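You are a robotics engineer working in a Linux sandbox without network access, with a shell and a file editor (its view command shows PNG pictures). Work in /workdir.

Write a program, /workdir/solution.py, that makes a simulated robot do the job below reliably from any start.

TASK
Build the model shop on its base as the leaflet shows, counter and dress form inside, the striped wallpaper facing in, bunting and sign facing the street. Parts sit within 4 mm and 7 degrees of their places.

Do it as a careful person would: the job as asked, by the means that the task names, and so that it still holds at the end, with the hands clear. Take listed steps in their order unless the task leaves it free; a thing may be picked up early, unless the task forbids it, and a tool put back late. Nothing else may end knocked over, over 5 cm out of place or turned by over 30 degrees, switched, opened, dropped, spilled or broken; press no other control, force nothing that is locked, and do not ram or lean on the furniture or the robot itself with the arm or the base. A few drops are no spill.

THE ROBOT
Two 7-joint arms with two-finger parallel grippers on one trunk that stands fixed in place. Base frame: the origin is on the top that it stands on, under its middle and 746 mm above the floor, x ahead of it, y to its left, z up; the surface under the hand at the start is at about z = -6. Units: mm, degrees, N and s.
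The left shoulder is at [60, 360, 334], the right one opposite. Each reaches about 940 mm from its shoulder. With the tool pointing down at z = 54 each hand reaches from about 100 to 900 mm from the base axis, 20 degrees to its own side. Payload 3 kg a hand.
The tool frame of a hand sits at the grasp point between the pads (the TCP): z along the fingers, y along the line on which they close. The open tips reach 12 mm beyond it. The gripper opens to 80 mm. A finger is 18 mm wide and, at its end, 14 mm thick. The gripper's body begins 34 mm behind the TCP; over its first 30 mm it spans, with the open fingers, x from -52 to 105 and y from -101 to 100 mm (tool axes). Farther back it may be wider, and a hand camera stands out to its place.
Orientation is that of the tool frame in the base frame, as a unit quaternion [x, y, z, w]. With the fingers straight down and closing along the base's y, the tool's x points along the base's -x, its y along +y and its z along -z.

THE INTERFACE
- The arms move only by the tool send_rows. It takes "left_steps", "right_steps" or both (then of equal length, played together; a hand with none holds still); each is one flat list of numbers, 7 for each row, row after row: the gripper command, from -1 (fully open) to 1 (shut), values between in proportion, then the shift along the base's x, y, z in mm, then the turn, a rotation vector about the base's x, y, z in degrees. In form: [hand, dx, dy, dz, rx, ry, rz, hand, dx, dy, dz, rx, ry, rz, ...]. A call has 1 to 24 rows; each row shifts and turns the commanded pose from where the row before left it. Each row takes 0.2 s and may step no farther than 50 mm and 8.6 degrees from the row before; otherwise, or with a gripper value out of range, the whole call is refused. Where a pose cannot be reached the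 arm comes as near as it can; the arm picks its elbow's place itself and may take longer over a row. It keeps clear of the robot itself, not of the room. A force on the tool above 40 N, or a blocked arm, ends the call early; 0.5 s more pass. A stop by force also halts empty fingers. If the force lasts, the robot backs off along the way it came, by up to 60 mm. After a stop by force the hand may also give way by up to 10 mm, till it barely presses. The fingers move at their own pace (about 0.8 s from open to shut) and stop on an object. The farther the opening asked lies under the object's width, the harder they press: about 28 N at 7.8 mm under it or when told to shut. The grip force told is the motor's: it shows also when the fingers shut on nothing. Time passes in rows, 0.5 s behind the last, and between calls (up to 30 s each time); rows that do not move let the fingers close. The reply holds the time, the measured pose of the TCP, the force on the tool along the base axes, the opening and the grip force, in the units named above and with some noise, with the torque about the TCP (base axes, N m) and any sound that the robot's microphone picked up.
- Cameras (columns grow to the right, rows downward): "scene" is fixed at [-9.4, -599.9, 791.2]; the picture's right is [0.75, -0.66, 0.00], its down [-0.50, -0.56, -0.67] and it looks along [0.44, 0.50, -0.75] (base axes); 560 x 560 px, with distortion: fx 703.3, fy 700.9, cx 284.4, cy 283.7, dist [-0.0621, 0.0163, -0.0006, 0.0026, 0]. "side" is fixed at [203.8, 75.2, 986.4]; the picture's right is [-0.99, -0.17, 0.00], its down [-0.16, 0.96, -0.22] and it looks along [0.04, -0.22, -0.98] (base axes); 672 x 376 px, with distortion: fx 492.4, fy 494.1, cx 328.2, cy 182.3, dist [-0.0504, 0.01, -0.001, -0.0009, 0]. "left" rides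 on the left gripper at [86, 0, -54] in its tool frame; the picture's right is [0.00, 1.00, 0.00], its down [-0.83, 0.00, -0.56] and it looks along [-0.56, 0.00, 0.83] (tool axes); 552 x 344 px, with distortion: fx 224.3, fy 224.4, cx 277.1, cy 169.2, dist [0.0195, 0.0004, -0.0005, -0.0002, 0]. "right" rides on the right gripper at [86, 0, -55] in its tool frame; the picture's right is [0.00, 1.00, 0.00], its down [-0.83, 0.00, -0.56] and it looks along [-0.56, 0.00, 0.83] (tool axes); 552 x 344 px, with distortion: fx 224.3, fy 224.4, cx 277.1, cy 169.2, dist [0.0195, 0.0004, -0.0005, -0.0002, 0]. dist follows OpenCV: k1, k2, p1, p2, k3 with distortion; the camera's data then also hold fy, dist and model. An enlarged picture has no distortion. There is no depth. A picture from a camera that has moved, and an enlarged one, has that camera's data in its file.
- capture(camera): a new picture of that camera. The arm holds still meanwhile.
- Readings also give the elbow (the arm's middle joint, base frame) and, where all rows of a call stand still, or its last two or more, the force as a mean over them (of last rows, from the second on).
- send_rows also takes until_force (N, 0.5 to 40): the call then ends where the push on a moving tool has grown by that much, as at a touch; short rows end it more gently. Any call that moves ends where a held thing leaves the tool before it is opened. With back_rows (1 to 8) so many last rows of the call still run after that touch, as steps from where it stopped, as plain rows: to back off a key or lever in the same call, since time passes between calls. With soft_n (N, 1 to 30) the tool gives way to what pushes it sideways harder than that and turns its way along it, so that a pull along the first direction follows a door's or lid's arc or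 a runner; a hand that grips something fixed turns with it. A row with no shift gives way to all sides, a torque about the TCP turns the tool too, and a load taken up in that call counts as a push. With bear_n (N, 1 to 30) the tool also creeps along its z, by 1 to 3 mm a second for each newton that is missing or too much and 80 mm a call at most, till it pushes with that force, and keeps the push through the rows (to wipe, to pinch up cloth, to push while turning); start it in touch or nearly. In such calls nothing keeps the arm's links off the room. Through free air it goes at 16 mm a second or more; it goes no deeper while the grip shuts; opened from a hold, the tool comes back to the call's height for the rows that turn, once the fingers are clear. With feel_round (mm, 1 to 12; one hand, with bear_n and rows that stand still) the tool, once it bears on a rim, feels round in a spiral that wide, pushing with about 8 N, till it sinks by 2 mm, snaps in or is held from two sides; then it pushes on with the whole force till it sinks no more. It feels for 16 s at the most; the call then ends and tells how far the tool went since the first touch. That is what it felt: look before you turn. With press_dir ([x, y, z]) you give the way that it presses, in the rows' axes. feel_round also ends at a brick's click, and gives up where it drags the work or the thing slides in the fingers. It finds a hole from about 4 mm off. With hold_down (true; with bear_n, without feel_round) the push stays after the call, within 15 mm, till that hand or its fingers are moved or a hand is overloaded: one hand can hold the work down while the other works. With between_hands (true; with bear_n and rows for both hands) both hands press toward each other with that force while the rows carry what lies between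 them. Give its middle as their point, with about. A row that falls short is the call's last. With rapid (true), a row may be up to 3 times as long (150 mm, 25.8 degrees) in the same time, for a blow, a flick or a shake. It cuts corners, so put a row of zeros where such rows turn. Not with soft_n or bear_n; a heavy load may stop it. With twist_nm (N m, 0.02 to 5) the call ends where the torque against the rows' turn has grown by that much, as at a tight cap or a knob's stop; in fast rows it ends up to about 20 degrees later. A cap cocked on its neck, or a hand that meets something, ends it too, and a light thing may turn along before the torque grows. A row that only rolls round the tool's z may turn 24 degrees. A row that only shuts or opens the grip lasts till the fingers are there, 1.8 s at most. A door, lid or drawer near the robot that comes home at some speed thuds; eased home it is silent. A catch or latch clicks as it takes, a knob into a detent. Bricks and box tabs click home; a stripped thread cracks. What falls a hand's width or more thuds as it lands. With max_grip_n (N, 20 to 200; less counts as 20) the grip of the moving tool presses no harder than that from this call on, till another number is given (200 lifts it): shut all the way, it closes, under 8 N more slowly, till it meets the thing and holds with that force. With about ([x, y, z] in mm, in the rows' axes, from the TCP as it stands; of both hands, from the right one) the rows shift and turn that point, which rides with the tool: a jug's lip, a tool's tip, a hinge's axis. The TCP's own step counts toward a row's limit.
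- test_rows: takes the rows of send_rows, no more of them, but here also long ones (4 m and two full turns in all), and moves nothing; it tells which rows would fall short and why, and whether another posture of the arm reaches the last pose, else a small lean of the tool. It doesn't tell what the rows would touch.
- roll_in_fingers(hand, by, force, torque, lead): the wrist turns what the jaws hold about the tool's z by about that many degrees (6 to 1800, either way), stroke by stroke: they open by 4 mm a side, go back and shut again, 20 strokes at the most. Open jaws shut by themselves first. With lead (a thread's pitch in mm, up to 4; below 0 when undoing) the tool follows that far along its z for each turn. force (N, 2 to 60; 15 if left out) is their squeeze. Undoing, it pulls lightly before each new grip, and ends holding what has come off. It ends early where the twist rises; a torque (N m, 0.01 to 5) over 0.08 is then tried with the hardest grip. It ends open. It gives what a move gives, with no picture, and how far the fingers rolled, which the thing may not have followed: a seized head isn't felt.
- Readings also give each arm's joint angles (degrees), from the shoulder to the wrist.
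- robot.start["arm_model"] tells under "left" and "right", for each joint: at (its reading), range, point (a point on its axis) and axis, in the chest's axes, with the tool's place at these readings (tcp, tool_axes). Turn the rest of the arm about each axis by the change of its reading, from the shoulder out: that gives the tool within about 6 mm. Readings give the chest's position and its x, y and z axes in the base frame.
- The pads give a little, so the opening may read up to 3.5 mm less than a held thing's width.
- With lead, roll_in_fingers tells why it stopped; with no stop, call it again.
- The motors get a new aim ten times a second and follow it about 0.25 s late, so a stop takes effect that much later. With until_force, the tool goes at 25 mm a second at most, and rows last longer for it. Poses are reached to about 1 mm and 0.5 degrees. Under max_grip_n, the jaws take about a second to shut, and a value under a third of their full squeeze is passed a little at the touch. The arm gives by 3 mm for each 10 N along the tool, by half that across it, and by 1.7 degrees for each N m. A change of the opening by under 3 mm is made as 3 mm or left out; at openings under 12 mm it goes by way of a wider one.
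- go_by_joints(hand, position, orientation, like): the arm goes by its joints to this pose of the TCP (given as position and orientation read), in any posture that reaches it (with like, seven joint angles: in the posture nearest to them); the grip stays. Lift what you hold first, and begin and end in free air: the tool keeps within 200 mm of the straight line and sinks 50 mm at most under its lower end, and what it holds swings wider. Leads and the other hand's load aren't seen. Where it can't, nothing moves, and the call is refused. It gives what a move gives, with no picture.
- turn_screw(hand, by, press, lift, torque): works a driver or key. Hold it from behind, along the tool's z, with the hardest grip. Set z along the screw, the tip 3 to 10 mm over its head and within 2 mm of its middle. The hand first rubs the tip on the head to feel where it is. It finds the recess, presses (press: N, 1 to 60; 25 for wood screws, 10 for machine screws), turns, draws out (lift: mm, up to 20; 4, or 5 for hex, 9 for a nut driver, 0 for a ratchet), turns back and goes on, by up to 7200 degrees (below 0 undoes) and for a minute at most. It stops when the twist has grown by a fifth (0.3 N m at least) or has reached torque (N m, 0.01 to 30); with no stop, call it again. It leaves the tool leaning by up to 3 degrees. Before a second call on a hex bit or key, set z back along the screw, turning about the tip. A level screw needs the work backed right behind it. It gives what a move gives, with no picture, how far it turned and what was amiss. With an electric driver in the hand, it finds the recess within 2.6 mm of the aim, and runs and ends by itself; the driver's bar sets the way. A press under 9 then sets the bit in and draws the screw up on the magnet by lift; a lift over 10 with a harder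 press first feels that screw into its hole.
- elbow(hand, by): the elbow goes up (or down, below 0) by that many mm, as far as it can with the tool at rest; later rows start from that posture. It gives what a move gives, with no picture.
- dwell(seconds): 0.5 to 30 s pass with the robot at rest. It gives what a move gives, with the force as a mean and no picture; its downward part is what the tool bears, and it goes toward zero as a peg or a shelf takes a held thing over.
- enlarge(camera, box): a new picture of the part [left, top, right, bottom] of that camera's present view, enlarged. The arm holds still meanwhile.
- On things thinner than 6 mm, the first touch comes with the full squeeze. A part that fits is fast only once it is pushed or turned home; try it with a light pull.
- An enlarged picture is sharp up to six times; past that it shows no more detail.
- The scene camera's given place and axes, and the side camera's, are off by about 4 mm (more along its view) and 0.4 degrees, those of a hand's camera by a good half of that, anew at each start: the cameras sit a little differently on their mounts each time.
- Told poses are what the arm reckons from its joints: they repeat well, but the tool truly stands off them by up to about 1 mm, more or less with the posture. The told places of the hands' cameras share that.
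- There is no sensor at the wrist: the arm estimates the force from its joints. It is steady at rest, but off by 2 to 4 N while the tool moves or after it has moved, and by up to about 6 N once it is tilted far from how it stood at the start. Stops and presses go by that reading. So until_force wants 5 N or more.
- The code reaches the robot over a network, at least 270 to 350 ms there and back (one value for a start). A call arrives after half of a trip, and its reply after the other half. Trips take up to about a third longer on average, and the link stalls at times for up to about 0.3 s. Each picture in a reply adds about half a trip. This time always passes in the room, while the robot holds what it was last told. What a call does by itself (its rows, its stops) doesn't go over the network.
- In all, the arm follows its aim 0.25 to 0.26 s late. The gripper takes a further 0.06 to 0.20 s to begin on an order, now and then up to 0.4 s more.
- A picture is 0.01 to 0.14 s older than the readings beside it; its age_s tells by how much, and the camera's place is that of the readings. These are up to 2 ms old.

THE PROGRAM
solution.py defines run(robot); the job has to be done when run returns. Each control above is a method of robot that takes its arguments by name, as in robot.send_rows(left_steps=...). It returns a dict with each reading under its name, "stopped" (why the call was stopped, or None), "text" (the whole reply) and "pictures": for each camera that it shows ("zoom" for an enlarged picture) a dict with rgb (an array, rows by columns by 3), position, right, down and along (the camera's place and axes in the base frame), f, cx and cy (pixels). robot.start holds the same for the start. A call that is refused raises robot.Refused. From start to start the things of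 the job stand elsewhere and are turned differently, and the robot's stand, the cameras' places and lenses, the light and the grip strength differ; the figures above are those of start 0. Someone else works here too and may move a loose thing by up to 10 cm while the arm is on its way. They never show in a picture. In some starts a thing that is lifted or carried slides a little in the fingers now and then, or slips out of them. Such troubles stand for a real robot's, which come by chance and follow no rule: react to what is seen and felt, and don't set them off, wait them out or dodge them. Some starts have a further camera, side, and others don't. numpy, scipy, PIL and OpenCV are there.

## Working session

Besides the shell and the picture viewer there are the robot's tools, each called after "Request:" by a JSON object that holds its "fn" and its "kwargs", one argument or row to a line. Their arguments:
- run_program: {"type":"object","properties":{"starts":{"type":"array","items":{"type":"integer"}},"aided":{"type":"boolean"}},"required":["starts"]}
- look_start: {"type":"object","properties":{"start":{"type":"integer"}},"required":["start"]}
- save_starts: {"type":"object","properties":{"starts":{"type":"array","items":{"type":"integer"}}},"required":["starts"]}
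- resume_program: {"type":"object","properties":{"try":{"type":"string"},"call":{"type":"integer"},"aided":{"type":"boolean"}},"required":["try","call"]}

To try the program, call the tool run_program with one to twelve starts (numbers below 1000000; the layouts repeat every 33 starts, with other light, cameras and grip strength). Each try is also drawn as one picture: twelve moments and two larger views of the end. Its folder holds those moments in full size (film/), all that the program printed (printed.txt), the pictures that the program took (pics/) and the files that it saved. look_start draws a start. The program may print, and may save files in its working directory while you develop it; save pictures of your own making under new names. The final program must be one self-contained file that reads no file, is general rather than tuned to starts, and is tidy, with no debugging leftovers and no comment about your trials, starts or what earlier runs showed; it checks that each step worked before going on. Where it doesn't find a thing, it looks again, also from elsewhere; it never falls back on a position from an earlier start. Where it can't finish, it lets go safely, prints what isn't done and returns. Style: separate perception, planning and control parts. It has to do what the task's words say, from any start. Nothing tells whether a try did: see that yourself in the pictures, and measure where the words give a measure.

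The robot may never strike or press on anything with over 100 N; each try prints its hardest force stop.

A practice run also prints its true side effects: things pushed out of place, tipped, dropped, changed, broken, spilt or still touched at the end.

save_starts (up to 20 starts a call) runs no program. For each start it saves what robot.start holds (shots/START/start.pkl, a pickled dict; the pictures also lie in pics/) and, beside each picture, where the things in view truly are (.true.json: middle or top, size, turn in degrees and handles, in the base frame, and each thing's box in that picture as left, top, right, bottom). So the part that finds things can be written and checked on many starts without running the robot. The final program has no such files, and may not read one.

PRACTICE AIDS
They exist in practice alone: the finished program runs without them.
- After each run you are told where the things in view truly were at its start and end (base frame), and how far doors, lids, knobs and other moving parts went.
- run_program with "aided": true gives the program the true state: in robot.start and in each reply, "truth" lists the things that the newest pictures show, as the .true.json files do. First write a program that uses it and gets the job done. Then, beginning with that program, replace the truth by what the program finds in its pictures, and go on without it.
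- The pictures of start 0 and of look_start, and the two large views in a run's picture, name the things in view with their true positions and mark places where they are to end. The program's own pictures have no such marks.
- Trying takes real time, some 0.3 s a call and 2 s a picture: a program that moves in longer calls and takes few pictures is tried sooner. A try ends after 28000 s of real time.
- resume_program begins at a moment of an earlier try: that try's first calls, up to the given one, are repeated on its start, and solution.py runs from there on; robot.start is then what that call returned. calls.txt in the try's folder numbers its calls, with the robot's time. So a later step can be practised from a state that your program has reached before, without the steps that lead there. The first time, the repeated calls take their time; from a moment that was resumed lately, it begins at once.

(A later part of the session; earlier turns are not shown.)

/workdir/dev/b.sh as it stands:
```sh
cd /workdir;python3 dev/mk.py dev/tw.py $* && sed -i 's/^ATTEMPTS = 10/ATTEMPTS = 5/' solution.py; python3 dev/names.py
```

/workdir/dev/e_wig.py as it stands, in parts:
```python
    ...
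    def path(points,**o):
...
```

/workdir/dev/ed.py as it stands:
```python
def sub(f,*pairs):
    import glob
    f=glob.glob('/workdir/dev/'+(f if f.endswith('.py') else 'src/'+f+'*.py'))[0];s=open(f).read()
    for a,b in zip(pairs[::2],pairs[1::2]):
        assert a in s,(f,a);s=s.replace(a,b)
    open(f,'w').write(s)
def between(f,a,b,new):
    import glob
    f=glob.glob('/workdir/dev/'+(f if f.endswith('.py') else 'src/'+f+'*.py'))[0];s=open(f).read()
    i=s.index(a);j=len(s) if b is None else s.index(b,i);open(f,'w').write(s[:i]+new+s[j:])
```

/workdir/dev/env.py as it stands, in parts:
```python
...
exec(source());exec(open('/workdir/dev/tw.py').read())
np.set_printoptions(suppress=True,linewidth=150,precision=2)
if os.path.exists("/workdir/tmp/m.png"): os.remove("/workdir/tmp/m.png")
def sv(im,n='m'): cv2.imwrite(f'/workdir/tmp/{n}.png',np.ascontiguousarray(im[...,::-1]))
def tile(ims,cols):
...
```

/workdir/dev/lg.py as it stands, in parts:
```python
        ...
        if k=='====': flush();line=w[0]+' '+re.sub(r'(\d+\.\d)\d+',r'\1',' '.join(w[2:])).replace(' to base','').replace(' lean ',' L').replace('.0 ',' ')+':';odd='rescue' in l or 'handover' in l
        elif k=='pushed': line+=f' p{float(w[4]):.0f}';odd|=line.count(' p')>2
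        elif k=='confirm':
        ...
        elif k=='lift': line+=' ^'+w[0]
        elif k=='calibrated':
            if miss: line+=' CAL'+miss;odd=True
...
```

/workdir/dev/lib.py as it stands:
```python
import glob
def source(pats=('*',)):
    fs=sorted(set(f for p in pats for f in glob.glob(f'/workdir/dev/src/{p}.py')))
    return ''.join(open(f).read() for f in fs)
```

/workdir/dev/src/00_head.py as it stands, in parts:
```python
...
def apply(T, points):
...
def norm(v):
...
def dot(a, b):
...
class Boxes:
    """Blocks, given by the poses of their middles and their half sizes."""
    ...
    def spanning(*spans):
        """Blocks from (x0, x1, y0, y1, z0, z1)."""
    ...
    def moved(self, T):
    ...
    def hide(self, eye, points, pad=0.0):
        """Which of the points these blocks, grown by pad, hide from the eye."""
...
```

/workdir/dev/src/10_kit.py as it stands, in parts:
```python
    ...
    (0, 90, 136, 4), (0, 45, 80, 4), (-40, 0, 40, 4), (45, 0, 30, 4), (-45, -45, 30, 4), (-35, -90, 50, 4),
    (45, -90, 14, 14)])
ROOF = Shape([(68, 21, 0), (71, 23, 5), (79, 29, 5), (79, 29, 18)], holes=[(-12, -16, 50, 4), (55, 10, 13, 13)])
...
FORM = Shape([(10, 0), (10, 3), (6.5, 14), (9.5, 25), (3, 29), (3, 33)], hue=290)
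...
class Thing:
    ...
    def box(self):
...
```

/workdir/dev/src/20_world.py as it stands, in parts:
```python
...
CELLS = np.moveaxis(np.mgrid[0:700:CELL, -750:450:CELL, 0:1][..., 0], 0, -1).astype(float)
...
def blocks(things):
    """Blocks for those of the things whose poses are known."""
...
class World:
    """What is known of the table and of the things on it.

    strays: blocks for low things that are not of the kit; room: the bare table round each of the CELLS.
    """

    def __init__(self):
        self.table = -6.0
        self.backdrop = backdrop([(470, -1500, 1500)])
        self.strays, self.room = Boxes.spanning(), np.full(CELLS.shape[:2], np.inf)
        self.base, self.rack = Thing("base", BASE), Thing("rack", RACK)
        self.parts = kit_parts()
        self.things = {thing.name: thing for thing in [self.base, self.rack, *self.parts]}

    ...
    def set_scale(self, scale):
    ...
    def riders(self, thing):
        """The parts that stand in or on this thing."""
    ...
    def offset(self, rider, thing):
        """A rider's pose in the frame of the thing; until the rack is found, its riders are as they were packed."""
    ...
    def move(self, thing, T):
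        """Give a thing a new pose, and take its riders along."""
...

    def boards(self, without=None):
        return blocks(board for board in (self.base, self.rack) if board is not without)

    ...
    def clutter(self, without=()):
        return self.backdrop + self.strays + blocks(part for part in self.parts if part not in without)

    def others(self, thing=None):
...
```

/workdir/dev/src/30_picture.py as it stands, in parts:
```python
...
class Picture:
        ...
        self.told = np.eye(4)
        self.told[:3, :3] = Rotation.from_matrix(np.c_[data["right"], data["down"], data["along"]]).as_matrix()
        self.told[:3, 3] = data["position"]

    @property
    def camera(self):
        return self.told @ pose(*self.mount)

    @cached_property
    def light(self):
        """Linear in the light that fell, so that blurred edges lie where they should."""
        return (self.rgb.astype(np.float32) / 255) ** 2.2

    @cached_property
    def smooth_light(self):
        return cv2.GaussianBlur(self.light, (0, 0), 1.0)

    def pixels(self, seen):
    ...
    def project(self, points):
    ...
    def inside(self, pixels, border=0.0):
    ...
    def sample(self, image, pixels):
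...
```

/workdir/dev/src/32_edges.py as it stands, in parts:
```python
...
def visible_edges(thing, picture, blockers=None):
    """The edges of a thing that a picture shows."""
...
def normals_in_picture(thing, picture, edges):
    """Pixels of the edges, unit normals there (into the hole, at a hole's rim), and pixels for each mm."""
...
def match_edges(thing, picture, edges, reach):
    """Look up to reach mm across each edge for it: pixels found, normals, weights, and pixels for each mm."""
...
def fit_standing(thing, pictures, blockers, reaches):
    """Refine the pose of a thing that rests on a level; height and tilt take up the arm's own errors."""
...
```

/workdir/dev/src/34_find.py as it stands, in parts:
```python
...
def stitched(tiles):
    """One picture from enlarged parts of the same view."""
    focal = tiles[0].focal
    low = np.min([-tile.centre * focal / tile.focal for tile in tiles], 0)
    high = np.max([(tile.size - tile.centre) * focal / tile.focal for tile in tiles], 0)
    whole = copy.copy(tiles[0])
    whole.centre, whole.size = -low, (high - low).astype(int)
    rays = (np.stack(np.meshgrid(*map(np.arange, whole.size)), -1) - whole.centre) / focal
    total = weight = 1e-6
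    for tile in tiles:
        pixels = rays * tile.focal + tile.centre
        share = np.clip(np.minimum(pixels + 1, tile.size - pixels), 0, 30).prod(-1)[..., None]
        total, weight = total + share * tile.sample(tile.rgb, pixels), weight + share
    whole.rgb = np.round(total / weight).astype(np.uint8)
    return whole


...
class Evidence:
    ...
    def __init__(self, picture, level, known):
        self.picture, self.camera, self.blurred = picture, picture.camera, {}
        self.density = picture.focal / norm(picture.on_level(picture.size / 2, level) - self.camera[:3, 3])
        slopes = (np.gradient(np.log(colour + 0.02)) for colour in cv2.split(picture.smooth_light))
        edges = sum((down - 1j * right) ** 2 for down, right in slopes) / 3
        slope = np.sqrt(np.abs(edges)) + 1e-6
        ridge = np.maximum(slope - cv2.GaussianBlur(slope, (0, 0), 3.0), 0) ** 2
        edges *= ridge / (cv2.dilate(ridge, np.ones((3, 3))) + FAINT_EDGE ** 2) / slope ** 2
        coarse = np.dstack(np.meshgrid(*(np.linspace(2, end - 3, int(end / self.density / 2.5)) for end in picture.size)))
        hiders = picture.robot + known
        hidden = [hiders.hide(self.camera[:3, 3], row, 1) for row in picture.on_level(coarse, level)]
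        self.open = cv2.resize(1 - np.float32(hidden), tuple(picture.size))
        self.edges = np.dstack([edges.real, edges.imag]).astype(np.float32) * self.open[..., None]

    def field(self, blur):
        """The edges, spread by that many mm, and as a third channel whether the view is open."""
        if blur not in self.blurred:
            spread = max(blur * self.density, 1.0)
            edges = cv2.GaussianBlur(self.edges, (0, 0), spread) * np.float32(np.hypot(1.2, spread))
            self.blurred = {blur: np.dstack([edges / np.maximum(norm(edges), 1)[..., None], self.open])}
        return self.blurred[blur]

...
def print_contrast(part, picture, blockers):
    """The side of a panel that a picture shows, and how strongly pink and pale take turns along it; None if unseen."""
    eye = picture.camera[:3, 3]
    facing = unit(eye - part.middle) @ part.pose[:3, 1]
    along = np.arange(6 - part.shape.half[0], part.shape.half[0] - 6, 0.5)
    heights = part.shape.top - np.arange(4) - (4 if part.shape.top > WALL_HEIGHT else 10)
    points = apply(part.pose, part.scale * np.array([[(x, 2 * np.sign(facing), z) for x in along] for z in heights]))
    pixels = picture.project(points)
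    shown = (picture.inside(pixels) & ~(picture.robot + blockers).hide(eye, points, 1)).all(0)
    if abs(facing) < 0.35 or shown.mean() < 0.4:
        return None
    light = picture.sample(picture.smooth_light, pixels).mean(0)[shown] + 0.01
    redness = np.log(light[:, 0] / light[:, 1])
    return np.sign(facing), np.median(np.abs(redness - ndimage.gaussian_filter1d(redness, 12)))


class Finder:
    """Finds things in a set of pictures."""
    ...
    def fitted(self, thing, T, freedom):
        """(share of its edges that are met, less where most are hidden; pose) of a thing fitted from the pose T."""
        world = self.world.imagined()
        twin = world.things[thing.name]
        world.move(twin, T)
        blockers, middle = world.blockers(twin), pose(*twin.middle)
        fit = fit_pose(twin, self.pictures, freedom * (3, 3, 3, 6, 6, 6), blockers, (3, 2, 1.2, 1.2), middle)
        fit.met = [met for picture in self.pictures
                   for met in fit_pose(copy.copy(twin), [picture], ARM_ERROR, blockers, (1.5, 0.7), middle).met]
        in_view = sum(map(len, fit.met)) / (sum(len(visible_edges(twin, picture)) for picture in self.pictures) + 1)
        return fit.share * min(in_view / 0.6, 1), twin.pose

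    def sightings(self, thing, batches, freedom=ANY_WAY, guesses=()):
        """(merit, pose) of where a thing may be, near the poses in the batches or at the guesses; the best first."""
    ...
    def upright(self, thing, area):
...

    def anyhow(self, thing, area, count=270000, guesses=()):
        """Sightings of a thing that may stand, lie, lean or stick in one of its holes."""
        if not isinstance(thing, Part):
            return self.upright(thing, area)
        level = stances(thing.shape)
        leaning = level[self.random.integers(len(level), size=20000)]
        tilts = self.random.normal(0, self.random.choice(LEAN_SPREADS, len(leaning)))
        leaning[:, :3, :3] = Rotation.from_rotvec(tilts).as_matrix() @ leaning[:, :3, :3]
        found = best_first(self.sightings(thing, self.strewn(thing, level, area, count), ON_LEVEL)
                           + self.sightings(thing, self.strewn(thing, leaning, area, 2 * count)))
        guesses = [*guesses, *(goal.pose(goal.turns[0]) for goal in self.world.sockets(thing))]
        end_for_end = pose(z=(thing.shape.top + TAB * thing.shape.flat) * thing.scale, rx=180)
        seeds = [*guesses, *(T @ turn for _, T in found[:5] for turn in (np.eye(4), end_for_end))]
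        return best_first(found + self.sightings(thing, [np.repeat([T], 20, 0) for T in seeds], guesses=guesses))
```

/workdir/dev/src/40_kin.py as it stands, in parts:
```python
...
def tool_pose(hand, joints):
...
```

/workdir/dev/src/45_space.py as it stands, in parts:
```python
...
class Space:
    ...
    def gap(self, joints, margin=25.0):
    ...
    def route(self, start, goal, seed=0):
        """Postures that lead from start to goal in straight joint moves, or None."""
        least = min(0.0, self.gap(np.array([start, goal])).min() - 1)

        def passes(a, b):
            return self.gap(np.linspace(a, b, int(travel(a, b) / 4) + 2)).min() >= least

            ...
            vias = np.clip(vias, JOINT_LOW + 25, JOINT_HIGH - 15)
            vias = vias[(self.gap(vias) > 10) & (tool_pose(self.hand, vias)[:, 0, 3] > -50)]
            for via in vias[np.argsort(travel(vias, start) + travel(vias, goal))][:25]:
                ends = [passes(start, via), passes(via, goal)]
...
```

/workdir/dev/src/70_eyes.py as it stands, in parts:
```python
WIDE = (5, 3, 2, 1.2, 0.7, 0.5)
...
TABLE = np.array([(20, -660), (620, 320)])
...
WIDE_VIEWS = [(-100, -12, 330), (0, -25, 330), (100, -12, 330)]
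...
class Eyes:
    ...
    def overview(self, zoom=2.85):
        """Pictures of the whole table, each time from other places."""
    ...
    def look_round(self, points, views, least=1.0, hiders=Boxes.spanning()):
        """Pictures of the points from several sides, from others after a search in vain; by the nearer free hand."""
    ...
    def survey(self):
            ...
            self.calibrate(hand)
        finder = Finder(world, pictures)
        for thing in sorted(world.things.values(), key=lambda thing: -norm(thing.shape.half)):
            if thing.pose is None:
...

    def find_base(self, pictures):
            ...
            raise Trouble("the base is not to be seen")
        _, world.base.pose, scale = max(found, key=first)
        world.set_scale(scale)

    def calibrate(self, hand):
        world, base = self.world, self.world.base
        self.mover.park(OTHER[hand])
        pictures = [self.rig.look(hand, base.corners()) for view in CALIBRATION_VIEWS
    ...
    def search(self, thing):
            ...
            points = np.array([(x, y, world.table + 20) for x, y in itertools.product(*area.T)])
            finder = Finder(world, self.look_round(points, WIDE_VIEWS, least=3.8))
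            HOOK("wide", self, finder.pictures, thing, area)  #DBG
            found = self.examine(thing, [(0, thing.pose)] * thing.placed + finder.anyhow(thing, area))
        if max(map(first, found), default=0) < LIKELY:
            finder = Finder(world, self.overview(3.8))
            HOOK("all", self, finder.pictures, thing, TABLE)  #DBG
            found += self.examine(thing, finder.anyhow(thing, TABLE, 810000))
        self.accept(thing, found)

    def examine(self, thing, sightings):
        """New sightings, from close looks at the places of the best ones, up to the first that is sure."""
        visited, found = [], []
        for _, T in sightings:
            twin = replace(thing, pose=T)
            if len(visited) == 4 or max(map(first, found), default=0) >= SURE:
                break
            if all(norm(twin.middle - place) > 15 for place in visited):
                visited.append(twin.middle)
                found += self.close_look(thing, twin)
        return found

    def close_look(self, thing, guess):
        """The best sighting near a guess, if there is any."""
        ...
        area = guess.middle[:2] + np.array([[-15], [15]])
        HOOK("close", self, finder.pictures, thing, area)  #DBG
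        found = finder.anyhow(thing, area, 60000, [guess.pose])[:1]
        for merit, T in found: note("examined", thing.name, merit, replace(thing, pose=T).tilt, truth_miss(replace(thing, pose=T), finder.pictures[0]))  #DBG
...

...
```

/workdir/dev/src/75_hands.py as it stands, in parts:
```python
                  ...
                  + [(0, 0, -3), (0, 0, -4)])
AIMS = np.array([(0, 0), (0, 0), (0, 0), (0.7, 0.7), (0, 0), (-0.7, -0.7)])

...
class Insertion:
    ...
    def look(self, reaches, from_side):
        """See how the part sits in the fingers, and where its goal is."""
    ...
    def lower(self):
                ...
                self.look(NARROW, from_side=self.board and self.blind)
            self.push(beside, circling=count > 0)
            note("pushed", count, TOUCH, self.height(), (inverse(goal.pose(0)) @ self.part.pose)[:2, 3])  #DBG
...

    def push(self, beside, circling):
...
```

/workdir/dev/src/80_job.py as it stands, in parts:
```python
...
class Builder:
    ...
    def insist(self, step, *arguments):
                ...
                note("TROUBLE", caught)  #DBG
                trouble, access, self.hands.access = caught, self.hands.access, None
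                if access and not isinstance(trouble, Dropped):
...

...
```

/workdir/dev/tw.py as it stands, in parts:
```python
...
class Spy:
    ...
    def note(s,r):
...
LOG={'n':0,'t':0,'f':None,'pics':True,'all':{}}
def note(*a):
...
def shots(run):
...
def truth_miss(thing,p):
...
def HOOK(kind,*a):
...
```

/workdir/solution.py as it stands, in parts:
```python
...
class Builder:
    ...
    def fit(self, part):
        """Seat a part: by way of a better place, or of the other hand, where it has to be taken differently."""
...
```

View /workdir/tmp/m.png

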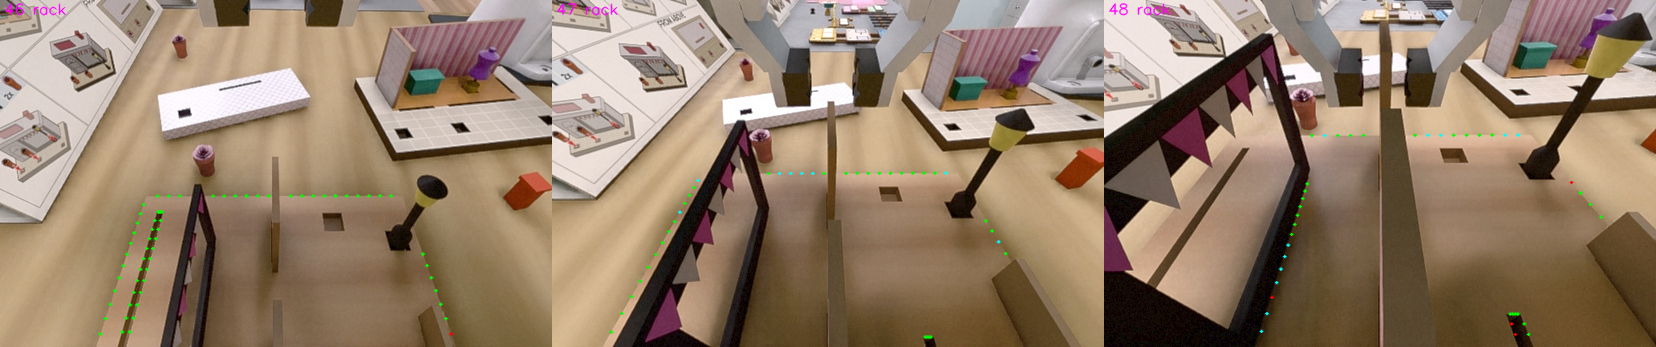

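```bash
cd /workdir && cat > tmp/e.py <<'EOF'
import sys;sys.path.insert(0,'dev')
from ed import *
sub('10','''    (45, -90, 14, 14)])''','''    (45, -45, 14, 14), (45, -90, 14, 14)])''')
sub('75','AIMS = np.array([(0, 0), (0, 0), (0, 0), (0.7, 0.7), (0, 0), (-0.7, -0.7)])','AIMS = np.array([(0, 0), (0, 0), (0, 0), (1, 0), (-0.7, 0.7), (-0.7, -0.7)])',
'self.push(beside, circling=count > 0)','self.push(beside, circling=count > 0 and self.part.shape is not FORM)')
EOF
python3 tmp/e.py; cat > tmp/t3.py <<'EOF'
exec(open('/workdir/dev/env.py').read())
S=shots('runs/035_start23');t0=copy.copy(S[46][0])
for k in (46,47,48):
    t,p,b=S[k];t=copy.copy(t0);f=fit_standing(t,[p],b,WIDE[1:]);print(f.values,f.share,len(f.met[0]))
for r in ('035_start21','035_start22','035_start25','035_start26'):
    S=shots('runs/'+r);o=[]
    for k,(t,p,b) in S.items():
        if t.name=='rack':
            e=visible_edges(t,p,b);e=e[norm(e.points-(45,-45,0))<12]
            if len(e)>15: u,n,d=normals_in_picture(t,p,e);f,_,w,_=match_edges(t,p,e,1.5);o.append((np.median(dot(f-u,n)/d),w.mean()))
    print(r,np.mean(o,0),len(o))
EOF
python3 tmp/t3.py
```

```text
[-0.01  0.01  0.02  0.   -0.   -0.  ] 0.6131858293088437 88
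[ 0.09 -0.28 -0.1   0.04 -0.02  0.08] 0.41043838016554895 62
[-0.25 -0.55 -0.1   0.01 -0.    0.25] 0.3151139769231504 51
035_start21 [-1.42  0.02] 14
035_start22 [-0.73  0.02] 12
035_start25 [-0.61  0.05] 14
035_start26 [-1.31  0.01] 14
```

```bash
cd /workdir && cat > tmp/t3.py <<'EOF'
exec(open('/workdir/dev/env.py').read())
ims=[]
for r in ('035_start23','035_start21','035_start22','035_start25','035_start26','033_start10'):
    S=shots('runs/'+r);g=np.moveaxis(np.mgrid[-110:110:.8,-90:90:.8,0:1][...,0],0,-1)[...,[1,0,2]];A=[]
    for k,(t,p,b) in S.items():
        if t.name=='rack':
            P=apply(t.pose,g*t.scale);u=p.project(P);im=p.sample(p.rgb,u).astype(float);m=p.inside(u)&~(b+p.robot).hide(p.camera[:3,3],P,1);im/=np.median(im[m])/130;im[~m]=np.nan;A.append(im)
    ims.append(np.nan_to_num(np.nanmedian(A,0)).clip(0,255).astype(np.uint8)[::-1])
sv(tile(ims,6))
EOF
python3 tmp/t3.py 2>/dev/null
```

```text
(no output)
```

View /workdir/tmp/m.png

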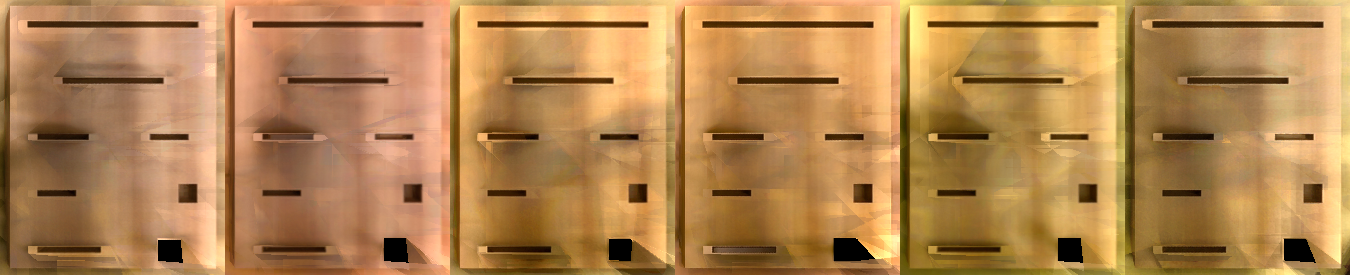

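```bash
cd /workdir && sed -i 's/(45, -45, 14, 14), (45, -90/(60, -45, 14, 14), (45, -90/' dev/src/10_kit.py && cat > tmp/t3.py <<'EOF'
exec(open('/workdir/dev/env.py').read())
S=shots('runs/035_start23');t0=copy.copy(S[46][0])
for k in (46,47,48):
    t,p,b=S[k];t=copy.copy(t0);f=fit_standing(t,[p],b,WIDE[1:]);print(f.values,f.share,len(f.met[0]))
EOF
python3 tmp/t3.py; bash dev/b.sh
```

```text
[-0.01  0.05  0.05 -0.01  0.   -0.01] 0.8446601941747572 88
[ 0.1  -0.25 -0.11  0.04 -0.01  0.08] 0.702776267223803 62
[-0.25 -0.52 -0.12  0.    0.    0.27] 0.6642026498660296 50
```

Request:
{"fn": "run_program", "kwargs": {
  "starts": [24,27,28,29,30,31],
  "aided": true
}}

```text
start 24: the program did not end by itself; ended at 293 s after 171 calls; force stops 0; side effects: none; picture: runs/036_start24/film.png
truly, at the start (base frame, mm): shop base middle [301.0, -247.0, 6.0], turned -89.0 degrees; shop counter middle [73.0, -219.0, 15.0], turned -146.0 degrees; dress form stand middle [485.0, -210.0, 21.0], turned 161.0 degrees; dress form middle [329.0, -404.0, 16.0], turned -125.0 degrees; long shop wall middle [458.0, 30.0, 45.0], turned -75.0 degrees; short shop wall middle [311.0, 38.0, 45.0], turned -75.0 degrees; short shop wall middle [381.0, -39.0, 45.0], turned -75.0 degrees; gate panel middle [357.0, 45.0, 45.0], turned -75.0 degrees; window panel middle [413.0, 18.0, 45.0], turned -75.0 degrees; shop roof middle [467.0, -327.0, 8.0], turned 44.0 degrees; shop sign middle [269.0, 16.0, 21.0], turned -75.0 degrees; chimney middle [147.0, -494.0, 16.0], turned 146.0 degrees; rose pot middle [191.0, -168.0, 15.0], turned 65.0 degrees; rose pot middle [150.0, -450.0, 15.0], turned 163.0 degrees; street lamp middle [291.0, -64.0, 48.0], turned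 -75.0 degrees; book page middle [382.0, -610.0, 12.0], turned -90.0 degrees
truly, at the end (base frame, mm): shop base middle [301.0, -247.0, 6.0], turned -89.0 degrees; shop counter middle [73.0, -219.0, 15.0], turned -146.0 degrees; dress form stand middle [485.0, -210.0, 21.0], turned 161.0 degrees; dress form middle [329.0, -404.0, 16.0], turned -125.0 degrees; long shop wall middle [458.0, 30.0, 45.0], turned -75.0 degrees; short shop wall middle [311.0, 38.0, 45.0], turned -75.0 degrees; short shop wall middle [381.0, -39.0, 45.0], turned -75.0 degrees; gate panel middle [357.0, 45.0, 45.0], turned -75.0 degrees; window panel middle [413.0, 18.0, 45.0], turned -75.0 degrees; shop roof middle [467.0, -327.0, 8.0], turned 44.0 degrees; shop sign middle [269.0, 16.0, 21.0], turned -75.0 degrees; chimney middle [147.0, -494.0, 16.0], turned 146.0 degrees; rose pot middle [191.0, -168.0, 15.0], turned 65.0 degrees; rose pot middle [150.0, -450.0, 15.0], turned 163.0 degrees; street lamp middle [291.0, -64.0, 48.0], turned -75.0 degrees; book cover middle [299.0, -610.0, 13.0], turned -90.0 degrees

start 27: the program ran to its end; ended at 940 s after 519 calls; force stops 0; side effects: none; picture: runs/036_start27/film.png
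truly, at the start (base frame, mm): shop base middle [285.0, -164.0, 6.0], turned -94.0 degrees; shop counter middle [245.0, -387.0, 15.0], turned 135.0 degrees; dress form stand middle [362.0, -387.0, 21.0], turned -66.0 degrees; dress form middle [411.0, -290.0, 15.0], turned -42.0 degrees; long shop wall middle [461.0, 22.0, 44.0], turned -118.0 degrees; short shop wall middle [361.0, 128.0, 44.0], turned -118.0 degrees; short shop wall middle [358.0, 25.0, 44.0], turned -118.0 degrees; gate panel middle [399.0, 102.0, 44.0], turned -118.0 degrees; window panel middle [421.0, 44.0, 44.0], turned -118.0 degrees; shop roof middle [448.0, -174.0, 8.0], turned 147.0 degrees; shop sign middle [316.0, 141.0, 21.0], turned -118.0 degrees; chimney middle [202.0, -314.0, 15.0], turned -103.0 degrees; rose pot middle [172.0, -155.0, 14.0], turned 53.0 degrees; rose pot middle [179.0, -96.0, 14.0], turned 54.0 degrees; street lamp middle [277.0, 69.0, 47.0], turned -118.0 degrees; book page middle [352.0, -551.0, 12.0], turned -94.0 degrees
truly, at the end (base frame, mm): shop base middle [285.0, -164.0, 6.0], turned -94.0 degrees; shop counter middle [245.0, -387.0, 15.0], turned 135.0 degrees; dress form stand middle [362.0, -387.0, 21.0], turned -66.0 degrees; dress form middle [411.0, -290.0, 15.0], turned -42.0 degrees; long shop wall middle [461.0, 22.0, 44.0], turned -118.0 degrees; short shop wall middle [361.0, 128.0, 44.0], turned -118.0 degrees; short shop wall middle [353.0, 28.0, 44.0], turned -118.0 degrees; gate panel middle [394.0, 104.0, 44.0], turned -118.0 degrees; window panel middle [426.0, 41.0, 44.0], turned -118.0 degrees; shop roof middle [448.0, -174.0, 8.0], turned 147.0 degrees; shop sign middle [316.0, 141.0, 21.0], turned -118.0 degrees; chimney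 middle [202.0, -314.0, 15.0], turned -103.0 degrees; rose pot middle [172.0, -155.0, 14.0], turned 53.0 degrees; rose pot middle [179.0, -96.0, 14.0], turned 54.0 degrees; street lamp middle [277.0, 69.0, 47.0], turned -118.0 degrees; book back board middle [291.0, -737.0, 22.0], turned -94.0 degrees
Not done, since the rack is not where it was. Not seated: counter, stand, dress form, long wall, left wall, right wall, window, gate, roof, chimney, sign, lamp, left pot, middle pot.
BAD [('counter', [256.1, -51.1, -5.1], 0, 49), ('stand', [188.3, 71.8, -5.3], 0, 0)] 14

start 28: the program ran to its end; ended at 1012 s after 539 calls; force stops 0; side effects: none; picture: runs/036_start28/film.png
truly, at the start (base frame, mm): shop base middle [239.0, -374.0, 1.0], turned 173.0 degrees; shop counter middle [460.0, -564.0, 10.0], turned 145.0 degrees; dress form stand middle [112.0, -154.0, 16.0], turned 155.0 degrees; dress form middle [250.0, -269.0, 10.0], turned -25.0 degrees; long shop wall middle [478.0, -133.0, 39.0], turned -114.0 degrees; short shop wall middle [371.0, -36.0, 39.0], turned -114.0 degrees; short shop wall middle [375.0, -138.0, 39.0], turned -114.0 degrees; gate panel middle [410.0, -59.0, 39.0], turned -114.0 degrees; window panel middle [436.0, -115.0, 39.0], turned -114.0 degrees; shop roof middle [367.0, -267.0, 3.0], turned -7.0 degrees; shop sign middle [325.0, -27.0, 16.0], turned -114.0 degrees; rose pot middle [329.0, -514.0, 9.0], turned -120.0 degrees; rose pot middle [374.0, -336.0, 9.0], turned 131.0 degrees; street lamp middle [292.0, -101.0, 42.0], turned -114.0 degrees; wall rack middle [394.0, -96.0, 1.0], turned -114.0 degrees; pearl stud middle [498.0, 108.0, 3.0], turned 85.0 degrees
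truly, at the end (base frame, mm): shop base middle [239.0, -374.0, 1.0], turned 173.0 degrees; shop counter middle [460.0, -564.0, 10.0], turned 145.0 degrees; dress form stand middle [112.0, -154.0, 16.0], turned 155.0 degrees; dress form middle [250.0, -269.0, 10.0], turned -25.0 degrees; long shop wall middle [478.0, -133.0, 39.0], turned -114.0 degrees; short shop wall middle [371.0, -36.0, 39.0], turned -114.0 degrees; short shop wall middle [376.0, -138.0, 39.0], turned -114.0 degrees; gate panel middle [411.0, -59.0, 39.0], turned -114.0 degrees; window panel middle [431.0, -112.0, 39.0], turned -114.0 degrees; shop roof middle [367.0, -267.0, 3.0], turned -7.0 degrees; shop sign middle [325.0, -27.0, 16.0], turned -114.0 degrees; chimney middle [94.0, -501.0, 10.0], turned 174.0 degrees; rose pot middle [329.0, -514.0, 9.0], turned -120.0 degrees; rose pot middle [374.0, -336.0, 9.0], turned 131.0 degrees; street lamp middle [292.0, -101.0, 42.0], turned -114.0 degrees; book cover middle [262.0, -711.0, 7.0], turned -95.0 degrees
Not done, since the rack is not where it was. Not seated: counter, stand, dress form, long wall, left wall, right wall, window, gate, roof, chimney, sign, lamp, left pot, middle pot.
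BAD [('counter', [-211.9, 135.2, -5.0], 0, 28), ('stand', [124.3, -223.3, -5.1], 0, 0)] 14

start 29: the program ran to its end; ended at 960 s after 546 calls; force stops 1, the hardest at 47 N; side effects: none; picture: runs/036_start29/film.png
truly, at the start (base frame, mm): shop base middle [315.0, -215.0, 5.0], turned -93.0 degrees; shop counter middle [375.0, -363.0, 15.0], turned 35.0 degrees; dress form stand middle [157.0, 108.0, 21.0], turned -174.0 degrees; dress form middle [247.0, -376.0, 15.0], turned 146.0 degrees; long shop wall middle [456.0, -18.0, 46.0], turned -94.0 degrees; short shop wall middle [315.0, 40.0, 46.0], turned -94.0 degrees; short shop wall middle [357.0, -59.0, 46.0], turned -94.0 degrees; gate panel middle [363.0, 32.0, 46.0], turned -94.0 degrees; window panel middle [408.0, -14.0, 46.0], turned -94.0 degrees; shop roof middle [445.0, -236.0, 7.0], turned -91.0 degrees; shop sign middle [267.0, 33.0, 21.0], turned -94.0 degrees; chimney middle [495.0, -123.0, 15.0], turned -143.0 degrees; rose pot middle [469.0, -358.0, 14.0], turned 1.0 degrees; rose pot middle [501.0, -77.0, 14.0], turned 82.0 degrees; street lamp middle [261.0, -52.0, 49.0], turned -94.0 degrees; book page middle [363.0, -610.0, 11.0], turned -94.0 degrees
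truly, at the end (base frame, mm): shop base middle [315.0, -215.0, 5.0], turned -93.0 degrees; shop counter middle [375.0, -363.0, 15.0], turned 35.0 degrees; dress form stand middle [157.0, 108.0, 21.0], turned -174.0 degrees; dress form middle [247.0, -376.0, 15.0], turned 146.0 degrees; long shop wall middle [456.0, -18.0, 46.0], turned -94.0 degrees; short shop wall middle [315.0, 40.0, 46.0], turned -94.0 degrees; short shop wall middle [363.0, -59.0, 45.0], turned -94.0 degrees; gate panel middle [363.0, 32.0, 46.0], turned -94.0 degrees; window panel middle [402.0, -14.0, 45.0], turned -94.0 degrees; shop roof middle [445.0, -236.0, 7.0], turned -91.0 degrees; shop sign middle [266.0, 33.0, 21.0], turned -94.0 degrees; chimney middle [495.0, -123.0, 15.0], turned -143.0 degrees; rose pot middle [469.0, -358.0, 14.0], turned 1.0 degrees; rose pot middle [501.0, -77.0, 14.0], turned 82.0 degrees; street lamp middle [261.0, -52.0, 49.0], turned -94.0 degrees; spacer strip middle [162.0, -699.0, 9.0], turned -4.0 degrees
Not done, since the rack is not where it was. Not seated: counter, stand, dress form, long wall, left wall, right wall, window, gate, roof, chimney, sign, lamp, left pot, middle pot.
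BAD [('counter', [176.7, 39.9, -4.7], 0, 52), ('stand', [-344.2, -196.0, -5.1], 0, 0)] 14

start 30: the program did not end by itself; ended at 303 s after 181 calls; force stops 0; side effects: none; picture: runs/036_start30/film.png
truly, at the start (base frame, mm): shop base middle [329.0, -118.0, 2.0], turned -75.0 degrees; shop counter middle [210.0, -9.0, 10.0], turned 69.0 degrees; dress form stand middle [191.0, 120.0, 17.0], turned -31.0 degrees; dress form middle [141.0, -105.0, 11.0], turned -159.0 degrees; long shop wall middle [516.0, 159.0, 40.0], turned -69.0 degrees; short shop wall middle [372.0, 153.0, 40.0], turned -69.0 degrees; short shop wall middle [447.0, 84.0, 40.0], turned -69.0 degrees; gate panel middle [416.0, 165.0, 40.0], turned -69.0 degrees; window panel middle [473.0, 143.0, 40.0], turned -69.0 degrees; shop roof middle [500.0, -269.0, 4.0], turned -90.0 degrees; shop sign middle [332.0, 127.0, 17.0], turned -69.0 degrees; chimney middle [455.0, -37.0, 11.0], turned 156.0 degrees; rose pot middle [361.0, -270.0, 10.0], turned -27.0 degrees; rose pot middle [415.0, -337.0, 10.0], turned 129.0 degrees; street lamp middle [361.0, 51.0, 43.0], turned -69.0 degrees; shop leaflet middle [697.0, -118.0, 124.0], turned -84.0 degrees
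truly, at the end (base frame, mm): shop base middle [329.0, -118.0, 2.0], turned -75.0 degrees; shop counter middle [210.0, -9.0, 10.0], turned 69.0 degrees; dress form stand middle [191.0, 120.0, 17.0], turned -31.0 degrees; dress form middle [141.0, -105.0, 11.0], turned -159.0 degrees; long shop wall middle [516.0, 159.0, 40.0], turned -69.0 degrees; short shop wall middle [372.0, 153.0, 40.0], turned -69.0 degrees; short shop wall middle [447.0, 84.0, 40.0], turned -69.0 degrees; gate panel middle [416.0, 165.0, 40.0], turned -69.0 degrees; window panel middle [473.0, 143.0, 40.0], turned -69.0 degrees; shop roof middle [500.0, -269.0, 4.0], turned -90.0 degrees; shop sign middle [332.0, 127.0, 17.0], turned -69.0 degrees; chimney middle [455.0, -37.0, 11.0], turned 156.0 degrees; rose pot middle [361.0, -270.0, 10.0], turned -27.0 degrees; rose pot middle [415.0, -337.0, 10.0], turned 129.0 degrees; street lamp middle [361.0, 51.0, 43.0], turned -69.0 degrees; spacer strip middle [257.0, -603.0, 6.0], turned 3.0 degrees

start 31: the program ran to its end; ended at 958 s after 519 calls; force stops 0; side effects: none; picture: runs/036_start31/film.png
truly, at the start (base frame, mm): shop base middle [283.0, -195.0, 6.0], turned -103.0 degrees; shop counter middle [126.0, -58.0, 15.0], turned 55.0 degrees; dress form stand middle [426.0, -313.0, 21.0], turned 117.0 degrees; dress form middle [166.0, -253.0, 15.0], turned -80.0 degrees; long shop wall middle [372.0, 47.0, 45.0], turned -107.0 degrees; short shop wall middle [252.0, 133.0, 45.0], turned -107.0 degrees; short shop wall middle [269.0, 30.0, 45.0], turned -107.0 degrees; gate panel middle [295.0, 114.0, 45.0], turned -107.0 degrees; window panel middle [328.0, 61.0, 45.0], turned -107.0 degrees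; shop roof middle [459.0, -217.0, 8.0], turned -3.0 degrees; shop sign middle [204.0, 137.0, 21.0], turned -107.0 degrees; chimney middle [184.0, -328.0, 15.0], turned 14.0 degrees; rose pot middle [423.0, -364.0, 14.0], turned -90.0 degrees; rose pot middle [352.0, -342.0, 14.0], turned -8.0 degrees; street lamp middle [180.0, 57.0, 48.0], turned -107.0 degrees; shop leaflet middle [658.0, -241.0, 130.0], turned -94.0 degrees
truly, at the end (base frame, mm): shop base middle [283.0, -195.0, 6.0], turned -103.0 degrees; shop counter middle [126.0, -58.0, 15.0], turned 55.0 degrees; dress form stand middle [426.0, -313.0, 21.0], turned 117.0 degrees; dress form middle [166.0, -253.0, 15.0], turned -80.0 degrees; long shop wall middle [372.0, 47.0, 45.0], turned -107.0 degrees; short shop wall middle [252.0, 133.0, 45.0], turned -107.0 degrees; short shop wall middle [264.0, 31.0, 45.0], turned -107.0 degrees; gate panel middle [295.0, 114.0, 45.0], turned -107.0 degrees; window panel middle [328.0, 61.0, 45.0], turned -107.0 degrees; shop roof middle [459.0, -217.0, 8.0], turned -3.0 degrees; shop sign middle [204.0, 137.0, 21.0], turned -107.0 degrees; chimney middle [184.0, -328.0, 15.0], turned 14.0 degrees; rose pot middle [423.0, -364.0, 14.0], turned -90.0 degrees; rose pot middle [352.0, -342.0, 14.0], turned -8.0 degrees; street lamp middle [180.0, 57.0, 48.0], turned -107.0 degrees; book back board middle [291.0, -738.0, 21.0], turned -94.0 degrees
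Not done, since the rack is not where it was. Not seated: counter, stand, dress form, long wall, left wall, right wall, window, gate, roof, chimney, sign, lamp, left pot, middle pot.
BAD [('counter', [-67.0, -210.8, -5.3], 0, 22), ('stand', [53.7, 145.1, -5.5], 0, 0)] 14
```

```bash
cd /workdir && python3 dev/lg.py '036*' | sed 's/<SAG[^>]*>/S/g' | grep -v -E '^[0-9]+ [a-z ]+ [0-9.]+ L[-0-9.]+( to stand)?: \^[0-9]+( p[-0-9]+| S){1,4}$'
```

```text
# 036_start24
 S:rack 0.65/0.39 c3 E:rack 0.54 t0 c4 E:rack 0.23 t0 (-90,-25,-0 t0) c5 E:rack 0.52 t0 c6 E:rack 0.54 t0 <rack LOST> a7
# 036_start27
 S:rack 0.67/0.32 c3 E:rack 0.53 t0 c4 E:rack 0.20 t0 (-81,44,1 t0) c5 E:rack 0.54 t0 c6 E:rack 0.17 t0 (-121,66,1 t0) <rack LOST> a7 c8 E:rack 0.51 t0 c9 E:rack 0.11 t0 (-47,16,1 t0) c10 E:rack 0.30 t0 (-80,43,1 t0) c11 E:rack 0.18 t0 (-122,66,1 t0) <rack LOST> a12 c13 E:rack 0.49 t0 c14 E:rack 0.22 t0 (-80,43,1 t0) c15 E:rack 0.15 t0 (-20,-40,1 t0) c16 E:rack 0.44 t0 <rack LOST> a17 c18 E:rack 0.48 t0 c19 E:rack 0.18 t0 (-193,711,1 t0) c20 E:rack 0.16 t0
# 036_start28
 S:rack 0.67/0.31 c3 E:rack 0.50 t0 c4 E:rack 0.52 t0 c5 E:rack 0.22 t0 (-85,38,0 t0) c6 E:rack 0.09 t0 (121,-332,0 t0) <rack LOST> a7 c8 E:rack 0.48 t0 c9 E:rack 0.45 t0 c10 E:rack 0.26 t0 (-85,38,0 t0) c11 E:rack 0.12 t0 (-126,56,0 t0) <rack LOST> a12 c13 E:rack 0.48 t0 c14 E:rack 0.14 t0 (-25,-55,0 t0) c15 E:rack 0.23 t0 (-85,38,0 t0) c16 E:rack 0.49 t0 <rack LOST> a17 c18 E:rack 0.48 t0 c19 E:rack 0.21 t0 (-85,37,0 t0) c20 E:rack 0.28 t0 (-42,20,0 t0) 
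# 036_start29
 S:rack 0.68/0.34 c3 E:rack 0.47 t0 c4 E:rack 0.11 t0 (-95,31,-1 t0) c5 E:rack 0.14 t0 (-48,5,-1 t0) c6 E:rack 0.17 t0 (322,356,-1 t0) <rack LOST> a7 c8 E:rack 0.47 t0 c9 E:rack 0.11 t0 (-44,30,-1 t0) c10 E:rack 0.43 t0 c11 E:rack 0.15 t0 (-7,-70,-1 t0) <rack LOST> a12 c13 E:rack 0.48 t0 c14 E:rack 0.11 t0 (-92,11,-1 t0) {557go_by_joints ['stops so far: 1, the hardest at 47 N', 'stopped (left hand): the force on the tool passed its l} c15 E:rack 0.19 t0 (-
# 036_start30
 S:rack 0.63/0.30 c3 E:rack 0.52 t0 c4 E:rack 0.20 t0 (-84,-32,0 t0) c5 E:rack 0.16 t0 (-154,-42,0 t0) c6 E:rack 0.14 t0 (-128,-48,0 t0) <rack LOST> a7
# 036_start31
 S:rack 0.65/0.29 c3 E:rack 0.50 t0 c4 E:rack 0.22 t0 (-90,27,1 t0) c5 E:rack 0.14 t0 (-134,41,1 t0) c6 E:rack 0.14 t0 (-292,720,1 t0) <rack LOST> a7 c8 E:rack 0.51 t0 c9 E:rack 0.44 t0 c10 E:rack 0.22 t0 (-90,27,1 t0) c11 E:rack 0.13 t0 (-117,630,1 t0) <rack LOST> a12 c13 E:rack 0.53 t0 c14 E:rack 0.20 t0 (-90,27,1 t0) c15 E:rack 0.20 t0 (-44,13,1 t0) c16 E:rack 0.17 t0 (41,-29,1 t0) <rack LOST> a17 c18 E:rack 0.51 t0 c19 E:rack 0.22 t0 (-90,27,1 t0) c20 
```

```bash
cd /workdir && tail -3 runs/036_start24/printed.txt; tail -2 runs/036_start24/calls.txt | cut -c1-200; ls runs/036_start24 | head -20 | tr '\n' ' '; dmesg 2>/dev/null | grep -i -E "killed|oom" | tail -3 | cut -c1-220; free -m; cat > tmp/t3.py <<'EOF'
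exec(open('/workdir/dev/env.py').read())
import resource,tracemalloc
rss=lambda:resource.getrusage(0).ru_maxrss//1024
print(rss());W,P,th,d=look('runs/036_start24/look07.pkl');print(rss(),[p.size for p in P])
def wrapf(c,n):
    f=getattr(c,n)
    def g(*a,**k):
        b=rss();r=f(*a,**k)
        if rss()>b+20: print(n,rss())
        return r
    setattr(c,n,g)
for c,n in((Evidence,'__init__'),(Evidence,'field'),(Evidence,'votes'),(Finder,'possible'),(Finder,'fitted')): wrapf(c,n)
t=time.time();S=Finder(W,P).anyhow(th,d['area'],810000);print(rss(),time.time()-t)
EOF
python3 tmp/t3.py
```

```text
170 291.7 s enlarge
171 292.2 s enlarge
calls.txt film film.png log.txt look01.pkl look02.pkl look03.pkl look04.pkl look05.pkl look06.pkl look07.pkl pics printed.txt solution.py                total        used        free      shared  buff/cache   available
Mem:            3984         380        3406          13         450        3603
Swap:              0           0           0
91
130 [array([2076, 1305]), array([2076, 1305]), array([2076, 1305]), array([2076, 1305])]
__init__ 338
__init__ 433
__init__ 526
__init__ 619
field 643
votes 643
field 674
votes 674
field 705
votes 705
field 736
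votes 736
738 13.849128723144531
```

```bash
cd /workdir && cat > tmp/e.py <<'EOF'
import sys;sys.path.insert(0,'dev')
from ed import *
sub('34','''        return fit.share * min(in_view / 0.6, 1), twin.pose
''','''        return fit.share * (1 if thing.shape.holes else min(in_view / 0.6, 1)), twin.pose
''','cv2.split(picture.smooth_light)','cv2.split(picture.smooth_light())','picture.sample(picture.smooth_light, pixels)','picture.sample(picture.smooth_light(), pixels)',
'''            spread = max(blur * self.density, 1.0)
''','''            self.blurred, spread = {}, max(blur * self.density, 1.0)
''','self.blurred = {blur: np.dstack([edges / np.maximum(norm(edges), 1)[..., None], self.open])}','self.blurred[blur] = np.dstack([edges / np.maximum(norm(edges), 1)[..., None], self.open])',
'''    rays = (np.stack(np.meshgrid(*map(np.arange, whole.size)), -1) - whole.centre) / focal
''','''    rays = np.float32((np.stack(np.meshgrid(*map(np.arange, whole.size)), -1) - whole.centre) / focal)
''','''        pixels = rays * tile.focal + tile.centre
        share = np.clip(np.minimum(pixels + 1, tile.size - pixels), 0, 30).prod(-1)[..., None]
''','''        pixels = rays * np.float32(tile.focal) + np.float32(tile.centre)
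        share = np.clip(np.minimum(pixels + 1, np.float32(tile.size) - pixels), 0, 30).prod(-1)[..., None]
''')
sub('36','picture.sample(picture.smooth_light, pixels)','picture.sample(picture.smooth_light(), pixels)')
sub('30','''    @cached_property
    def smooth_light''','''    def smooth_light''')
sub('20','''    strays: blocks for low things that are not of the kit; room: the bare table round each of the CELLS.
''','''    strays: blocks for low things that are not of the kit; suspects: blocks for where a missing thing may be.
    room: the bare table round each of the CELLS.
''','''        self.strays, self.room = Boxes.spanning(), np.full(CELLS.shape[:2], np.inf)
''','''        self.strays = self.suspects = Boxes.spanning()
        self.room = np.full(CELLS.shape[:2], np.inf)
''','''        return self.backdrop + self.strays + blocks(part for part in self.parts if part not in without)
''','''        return self.backdrop + self.strays + self.suspects + blocks(part for part in self.parts if part not in without)
''','''    def boards(self, without=None):''','''    def suspect(self, thing, T):
        """Keep the hands off a place where a thing may stand with its riders."""
        for member in [thing, *self.riders(thing)]:
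            self.suspects += member.box().moved(T if member is thing else T @ self.offset(member, thing))

    def boards(self, without=None):''')
sub('45','''            vias = vias[(self.gap(vias) > 10) & (tool_pose(self.hand, vias)[:, 0, 3] > -50)]
''','''            x, _, z = tool_pose(self.hand, vias)[:, :3, 3].T
            vias = vias[(self.gap(vias) > 10) & (x > -50) & (z > 180)]
''')
sub('70','''        finder = Finder(world, pictures)
        for thing in sorted''','''        finder, world.suspects = Finder(world, pictures), Boxes.spanning()
        for thing in sorted''','''        _, world.base.pose, scale = max(found, key=first)
        world.set_scale(scale)
''','''        _, world.base.pose, scale = max(found, key=first)
        world.set_scale(scale)
        for _, T in Finder(world, pictures).upright(world.rack, TABLE)[:1]:
            note("suspected", truth_miss(replace(world.rack, pose=T), pictures[0]))  #DBG
            world.suspect(world.rack, T)
''','''        visited, found = [], []
        for _, T in sightings:
''','''        visited, found = [], []
        for _, T in sightings[:3]:
            self.world.suspect(thing, T)
        for _, T in sightings:
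''','''                found += self.close_look(thing, twin)
        return found
''','''                found += self.close_look(thing, twin)
        self.world.suspects = Boxes.spanning()
        return found
''','''            finder = Finder(world, self.look_round(points, WIDE_VIEWS, least=3.8))
            HOOK("wide", self, finder.pictures, thing, area)  #DBG
            found = self.examine(thing, [(0, thing.pose)] * thing.placed + finder.anyhow(thing, area))
''','''            sightings = Finder(world, self.look_round(points, WIDE_VIEWS, least=3.8)).anyhow(thing, area, 270000)
            found = self.examine(thing, [(0, thing.pose)] * thing.placed + sightings)
''','''            finder = Finder(world, self.overview(3.8))
            HOOK("all", self, finder.pictures, thing, TABLE)  #DBG
            found += self.examine(thing, finder.anyhow(thing, TABLE, 810000))
''','''            found += self.examine(thing, Finder(world, self.overview(3.8)).anyhow(thing, TABLE, 810000))
''','''        HOOK("close", self, finder.pictures, thing, area)  #DBG
''','')
sub('34','''    def anyhow(self, thing, area, count=270000, guesses=()):
        """Sightings of a thing that may stand, lie, lean or stick in one of its holes."""
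''','''    def anyhow(self, thing, area, count=270000, guesses=()):
        """Sightings of a thing that may stand, lie, lean or stick in one of its holes."""
        HOOK({60000: "close", 270000: "wide", 810000: "all"}[count], self, self.pictures, thing, area)  #DBG
''')
sub('80','trouble, access, self.hands.access = caught, self.hands.access, None','trouble, access, self.hands.access = caught.with_traceback(None), self.hands.access, None')
sub('env.py','np.set_printoptions(suppress=True,linewidth=150','HOOK=lambda *a:None\nnp.set_printoptions(suppress=True,linewidth=150')
sub('lg.py',"elif k=='calibrated':","elif k=='SAG': line+=' S'\n        elif k in('calibrated','suspected'):","odd|=line.count(' p')>2","odd|=line.count(' p')>3")
EOF
python3 tmp/e.py; python3 tmp/t3.py | tail -1; cat > dev/bench2.py <<'EOF'
# surveys and upright close looks
exec(open('/workdir/dev/env.py').read())
cv2.setNumThreads(1);k=int(sys.argv[1]);note=lambda *a:None
for f in sorted(glob.glob('/workdir/runs/03[35]_*/look*.pkl')+glob.glob('/workdir/runs/036_start2[47]/look03.pkl'))[k::2]:
    W,P,th,d=look(f);LOG['truth']=d['truth'];tag=f.split('/')[-2]+f[-6:-4]
    if d['kind']=='close':
        m,T=Finder(W,P).anyhow(th,d['area'],60000)[0];e=truth_miss(replace(th,pose=T),P[0])
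        if m<.88 or '!' in e: print(tag,th.name,round(m,2),e)
    if d['kind']=='survey':
        V=World();V.set_scale(W.base.scale);V.table=W.table;V.base.pose=W.base.pose;F=Finder(V,P);o=[]
        for t in sorted(V.things.values(),key=lambda t:-norm(t.shape.half)):
            if t.pose is None:
                S=F.upright(t,TABLE);a,b,*_=[*map(first,S),0,0];V.move(t,S[0][1]);bad='!' in truth_miss(t,P[0])
                if a<.8 or bad or (b>a-.2 and t.name!='left pot'): o.append(f'{t.name} {a:.2f}/{b:.2f}'+'!'*bad)
        if o: print(tag,o)
EOF
export OMP_NUM_THREADS=1; time (python3 dev/bench2.py 0 & python3 dev/bench2.py 1; wait)
```

```text
614 12.666439771652222
033_start1304 stand 0.8 [0.1 0.1 0.6] tilt 0
035_start2409 long wall 0.81 [-80.4  84.  -36.4] tilt 92 !!! tool [ 80.5 -84.1  36.1]
035_start2411 long wall 0.77 [-72.7 107.3 -42.8] tilt 92 !!! tool [125.5 -32.1  43. ]
035_start2413 long wall 0.8 [-76.6 132.2 -26.2] tilt 92 !!! tool [150.5 -26.9  25.7]
035_start2415 long wall 0.52 [-154.9  188.5   14.8] tilt 92 !!! tool [230.  -81.3 -15. ]
035_start2417 long wall 0.49 [-162.7  129.9  -35.1] tilt 92 !!! tool [ 177.9 -108.5   34.2]
035_start2421 long wall 0.7 [107.9 387.7 -29.4] tilt 92 !!! tool [397.3 -64.6  28.4]
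035_start2423 long wall 0.76 [114.1 386.3 -29.4] tilt 92 !!! tool [398.2 -60.1  29.8]
035_start2425 long wall 0.37 [ -4.  464.5 -68. ] tilt 92 !!! tool [438.1 154.9  67. ]
035_start2505 ['stand 0.77/0.48']
035_start2604 ['stand 0.75/0.59']
033_start1305 ['stand 0.75/0.43']
033_start1804 ['roof 0.87/0.68']
035_start2408 long wall 0.72 [-79.9  99.4 -36.9] tilt 92 !!! tool [120.8 -40.6  37. ]
035_start2410 long wall 0.73 [-92.7  62.1 -32.9] tilt 92 !!! tool [ -26.8 -108.4   32.5]
035_start2416 long wall 0.51 [-154.1  179.7   20.9] tilt 92 !!! tool [221.2 -84.1 -21.8]
035_start2418 long wall 0.57 [-155.2  198.8    7.5] tilt 92 !!! tool [240.2 -77.   -7.9]
035_start2420 long wall 0.72 [ -85.5 -361.3  -35.2] tilt 92 !!! tool [-363.8   74.    35.7]
035_start2422 long wall 0.33 [-77.4 394.8 -77. ] tilt 92 !!! tool [391.4 -93.9  76.1]
035_start2504 stand 0.87 [-0.2  0.1  0.7] tilt 0
real	7m33.440s
user	12m31.886s
sys	1m13.813s
```

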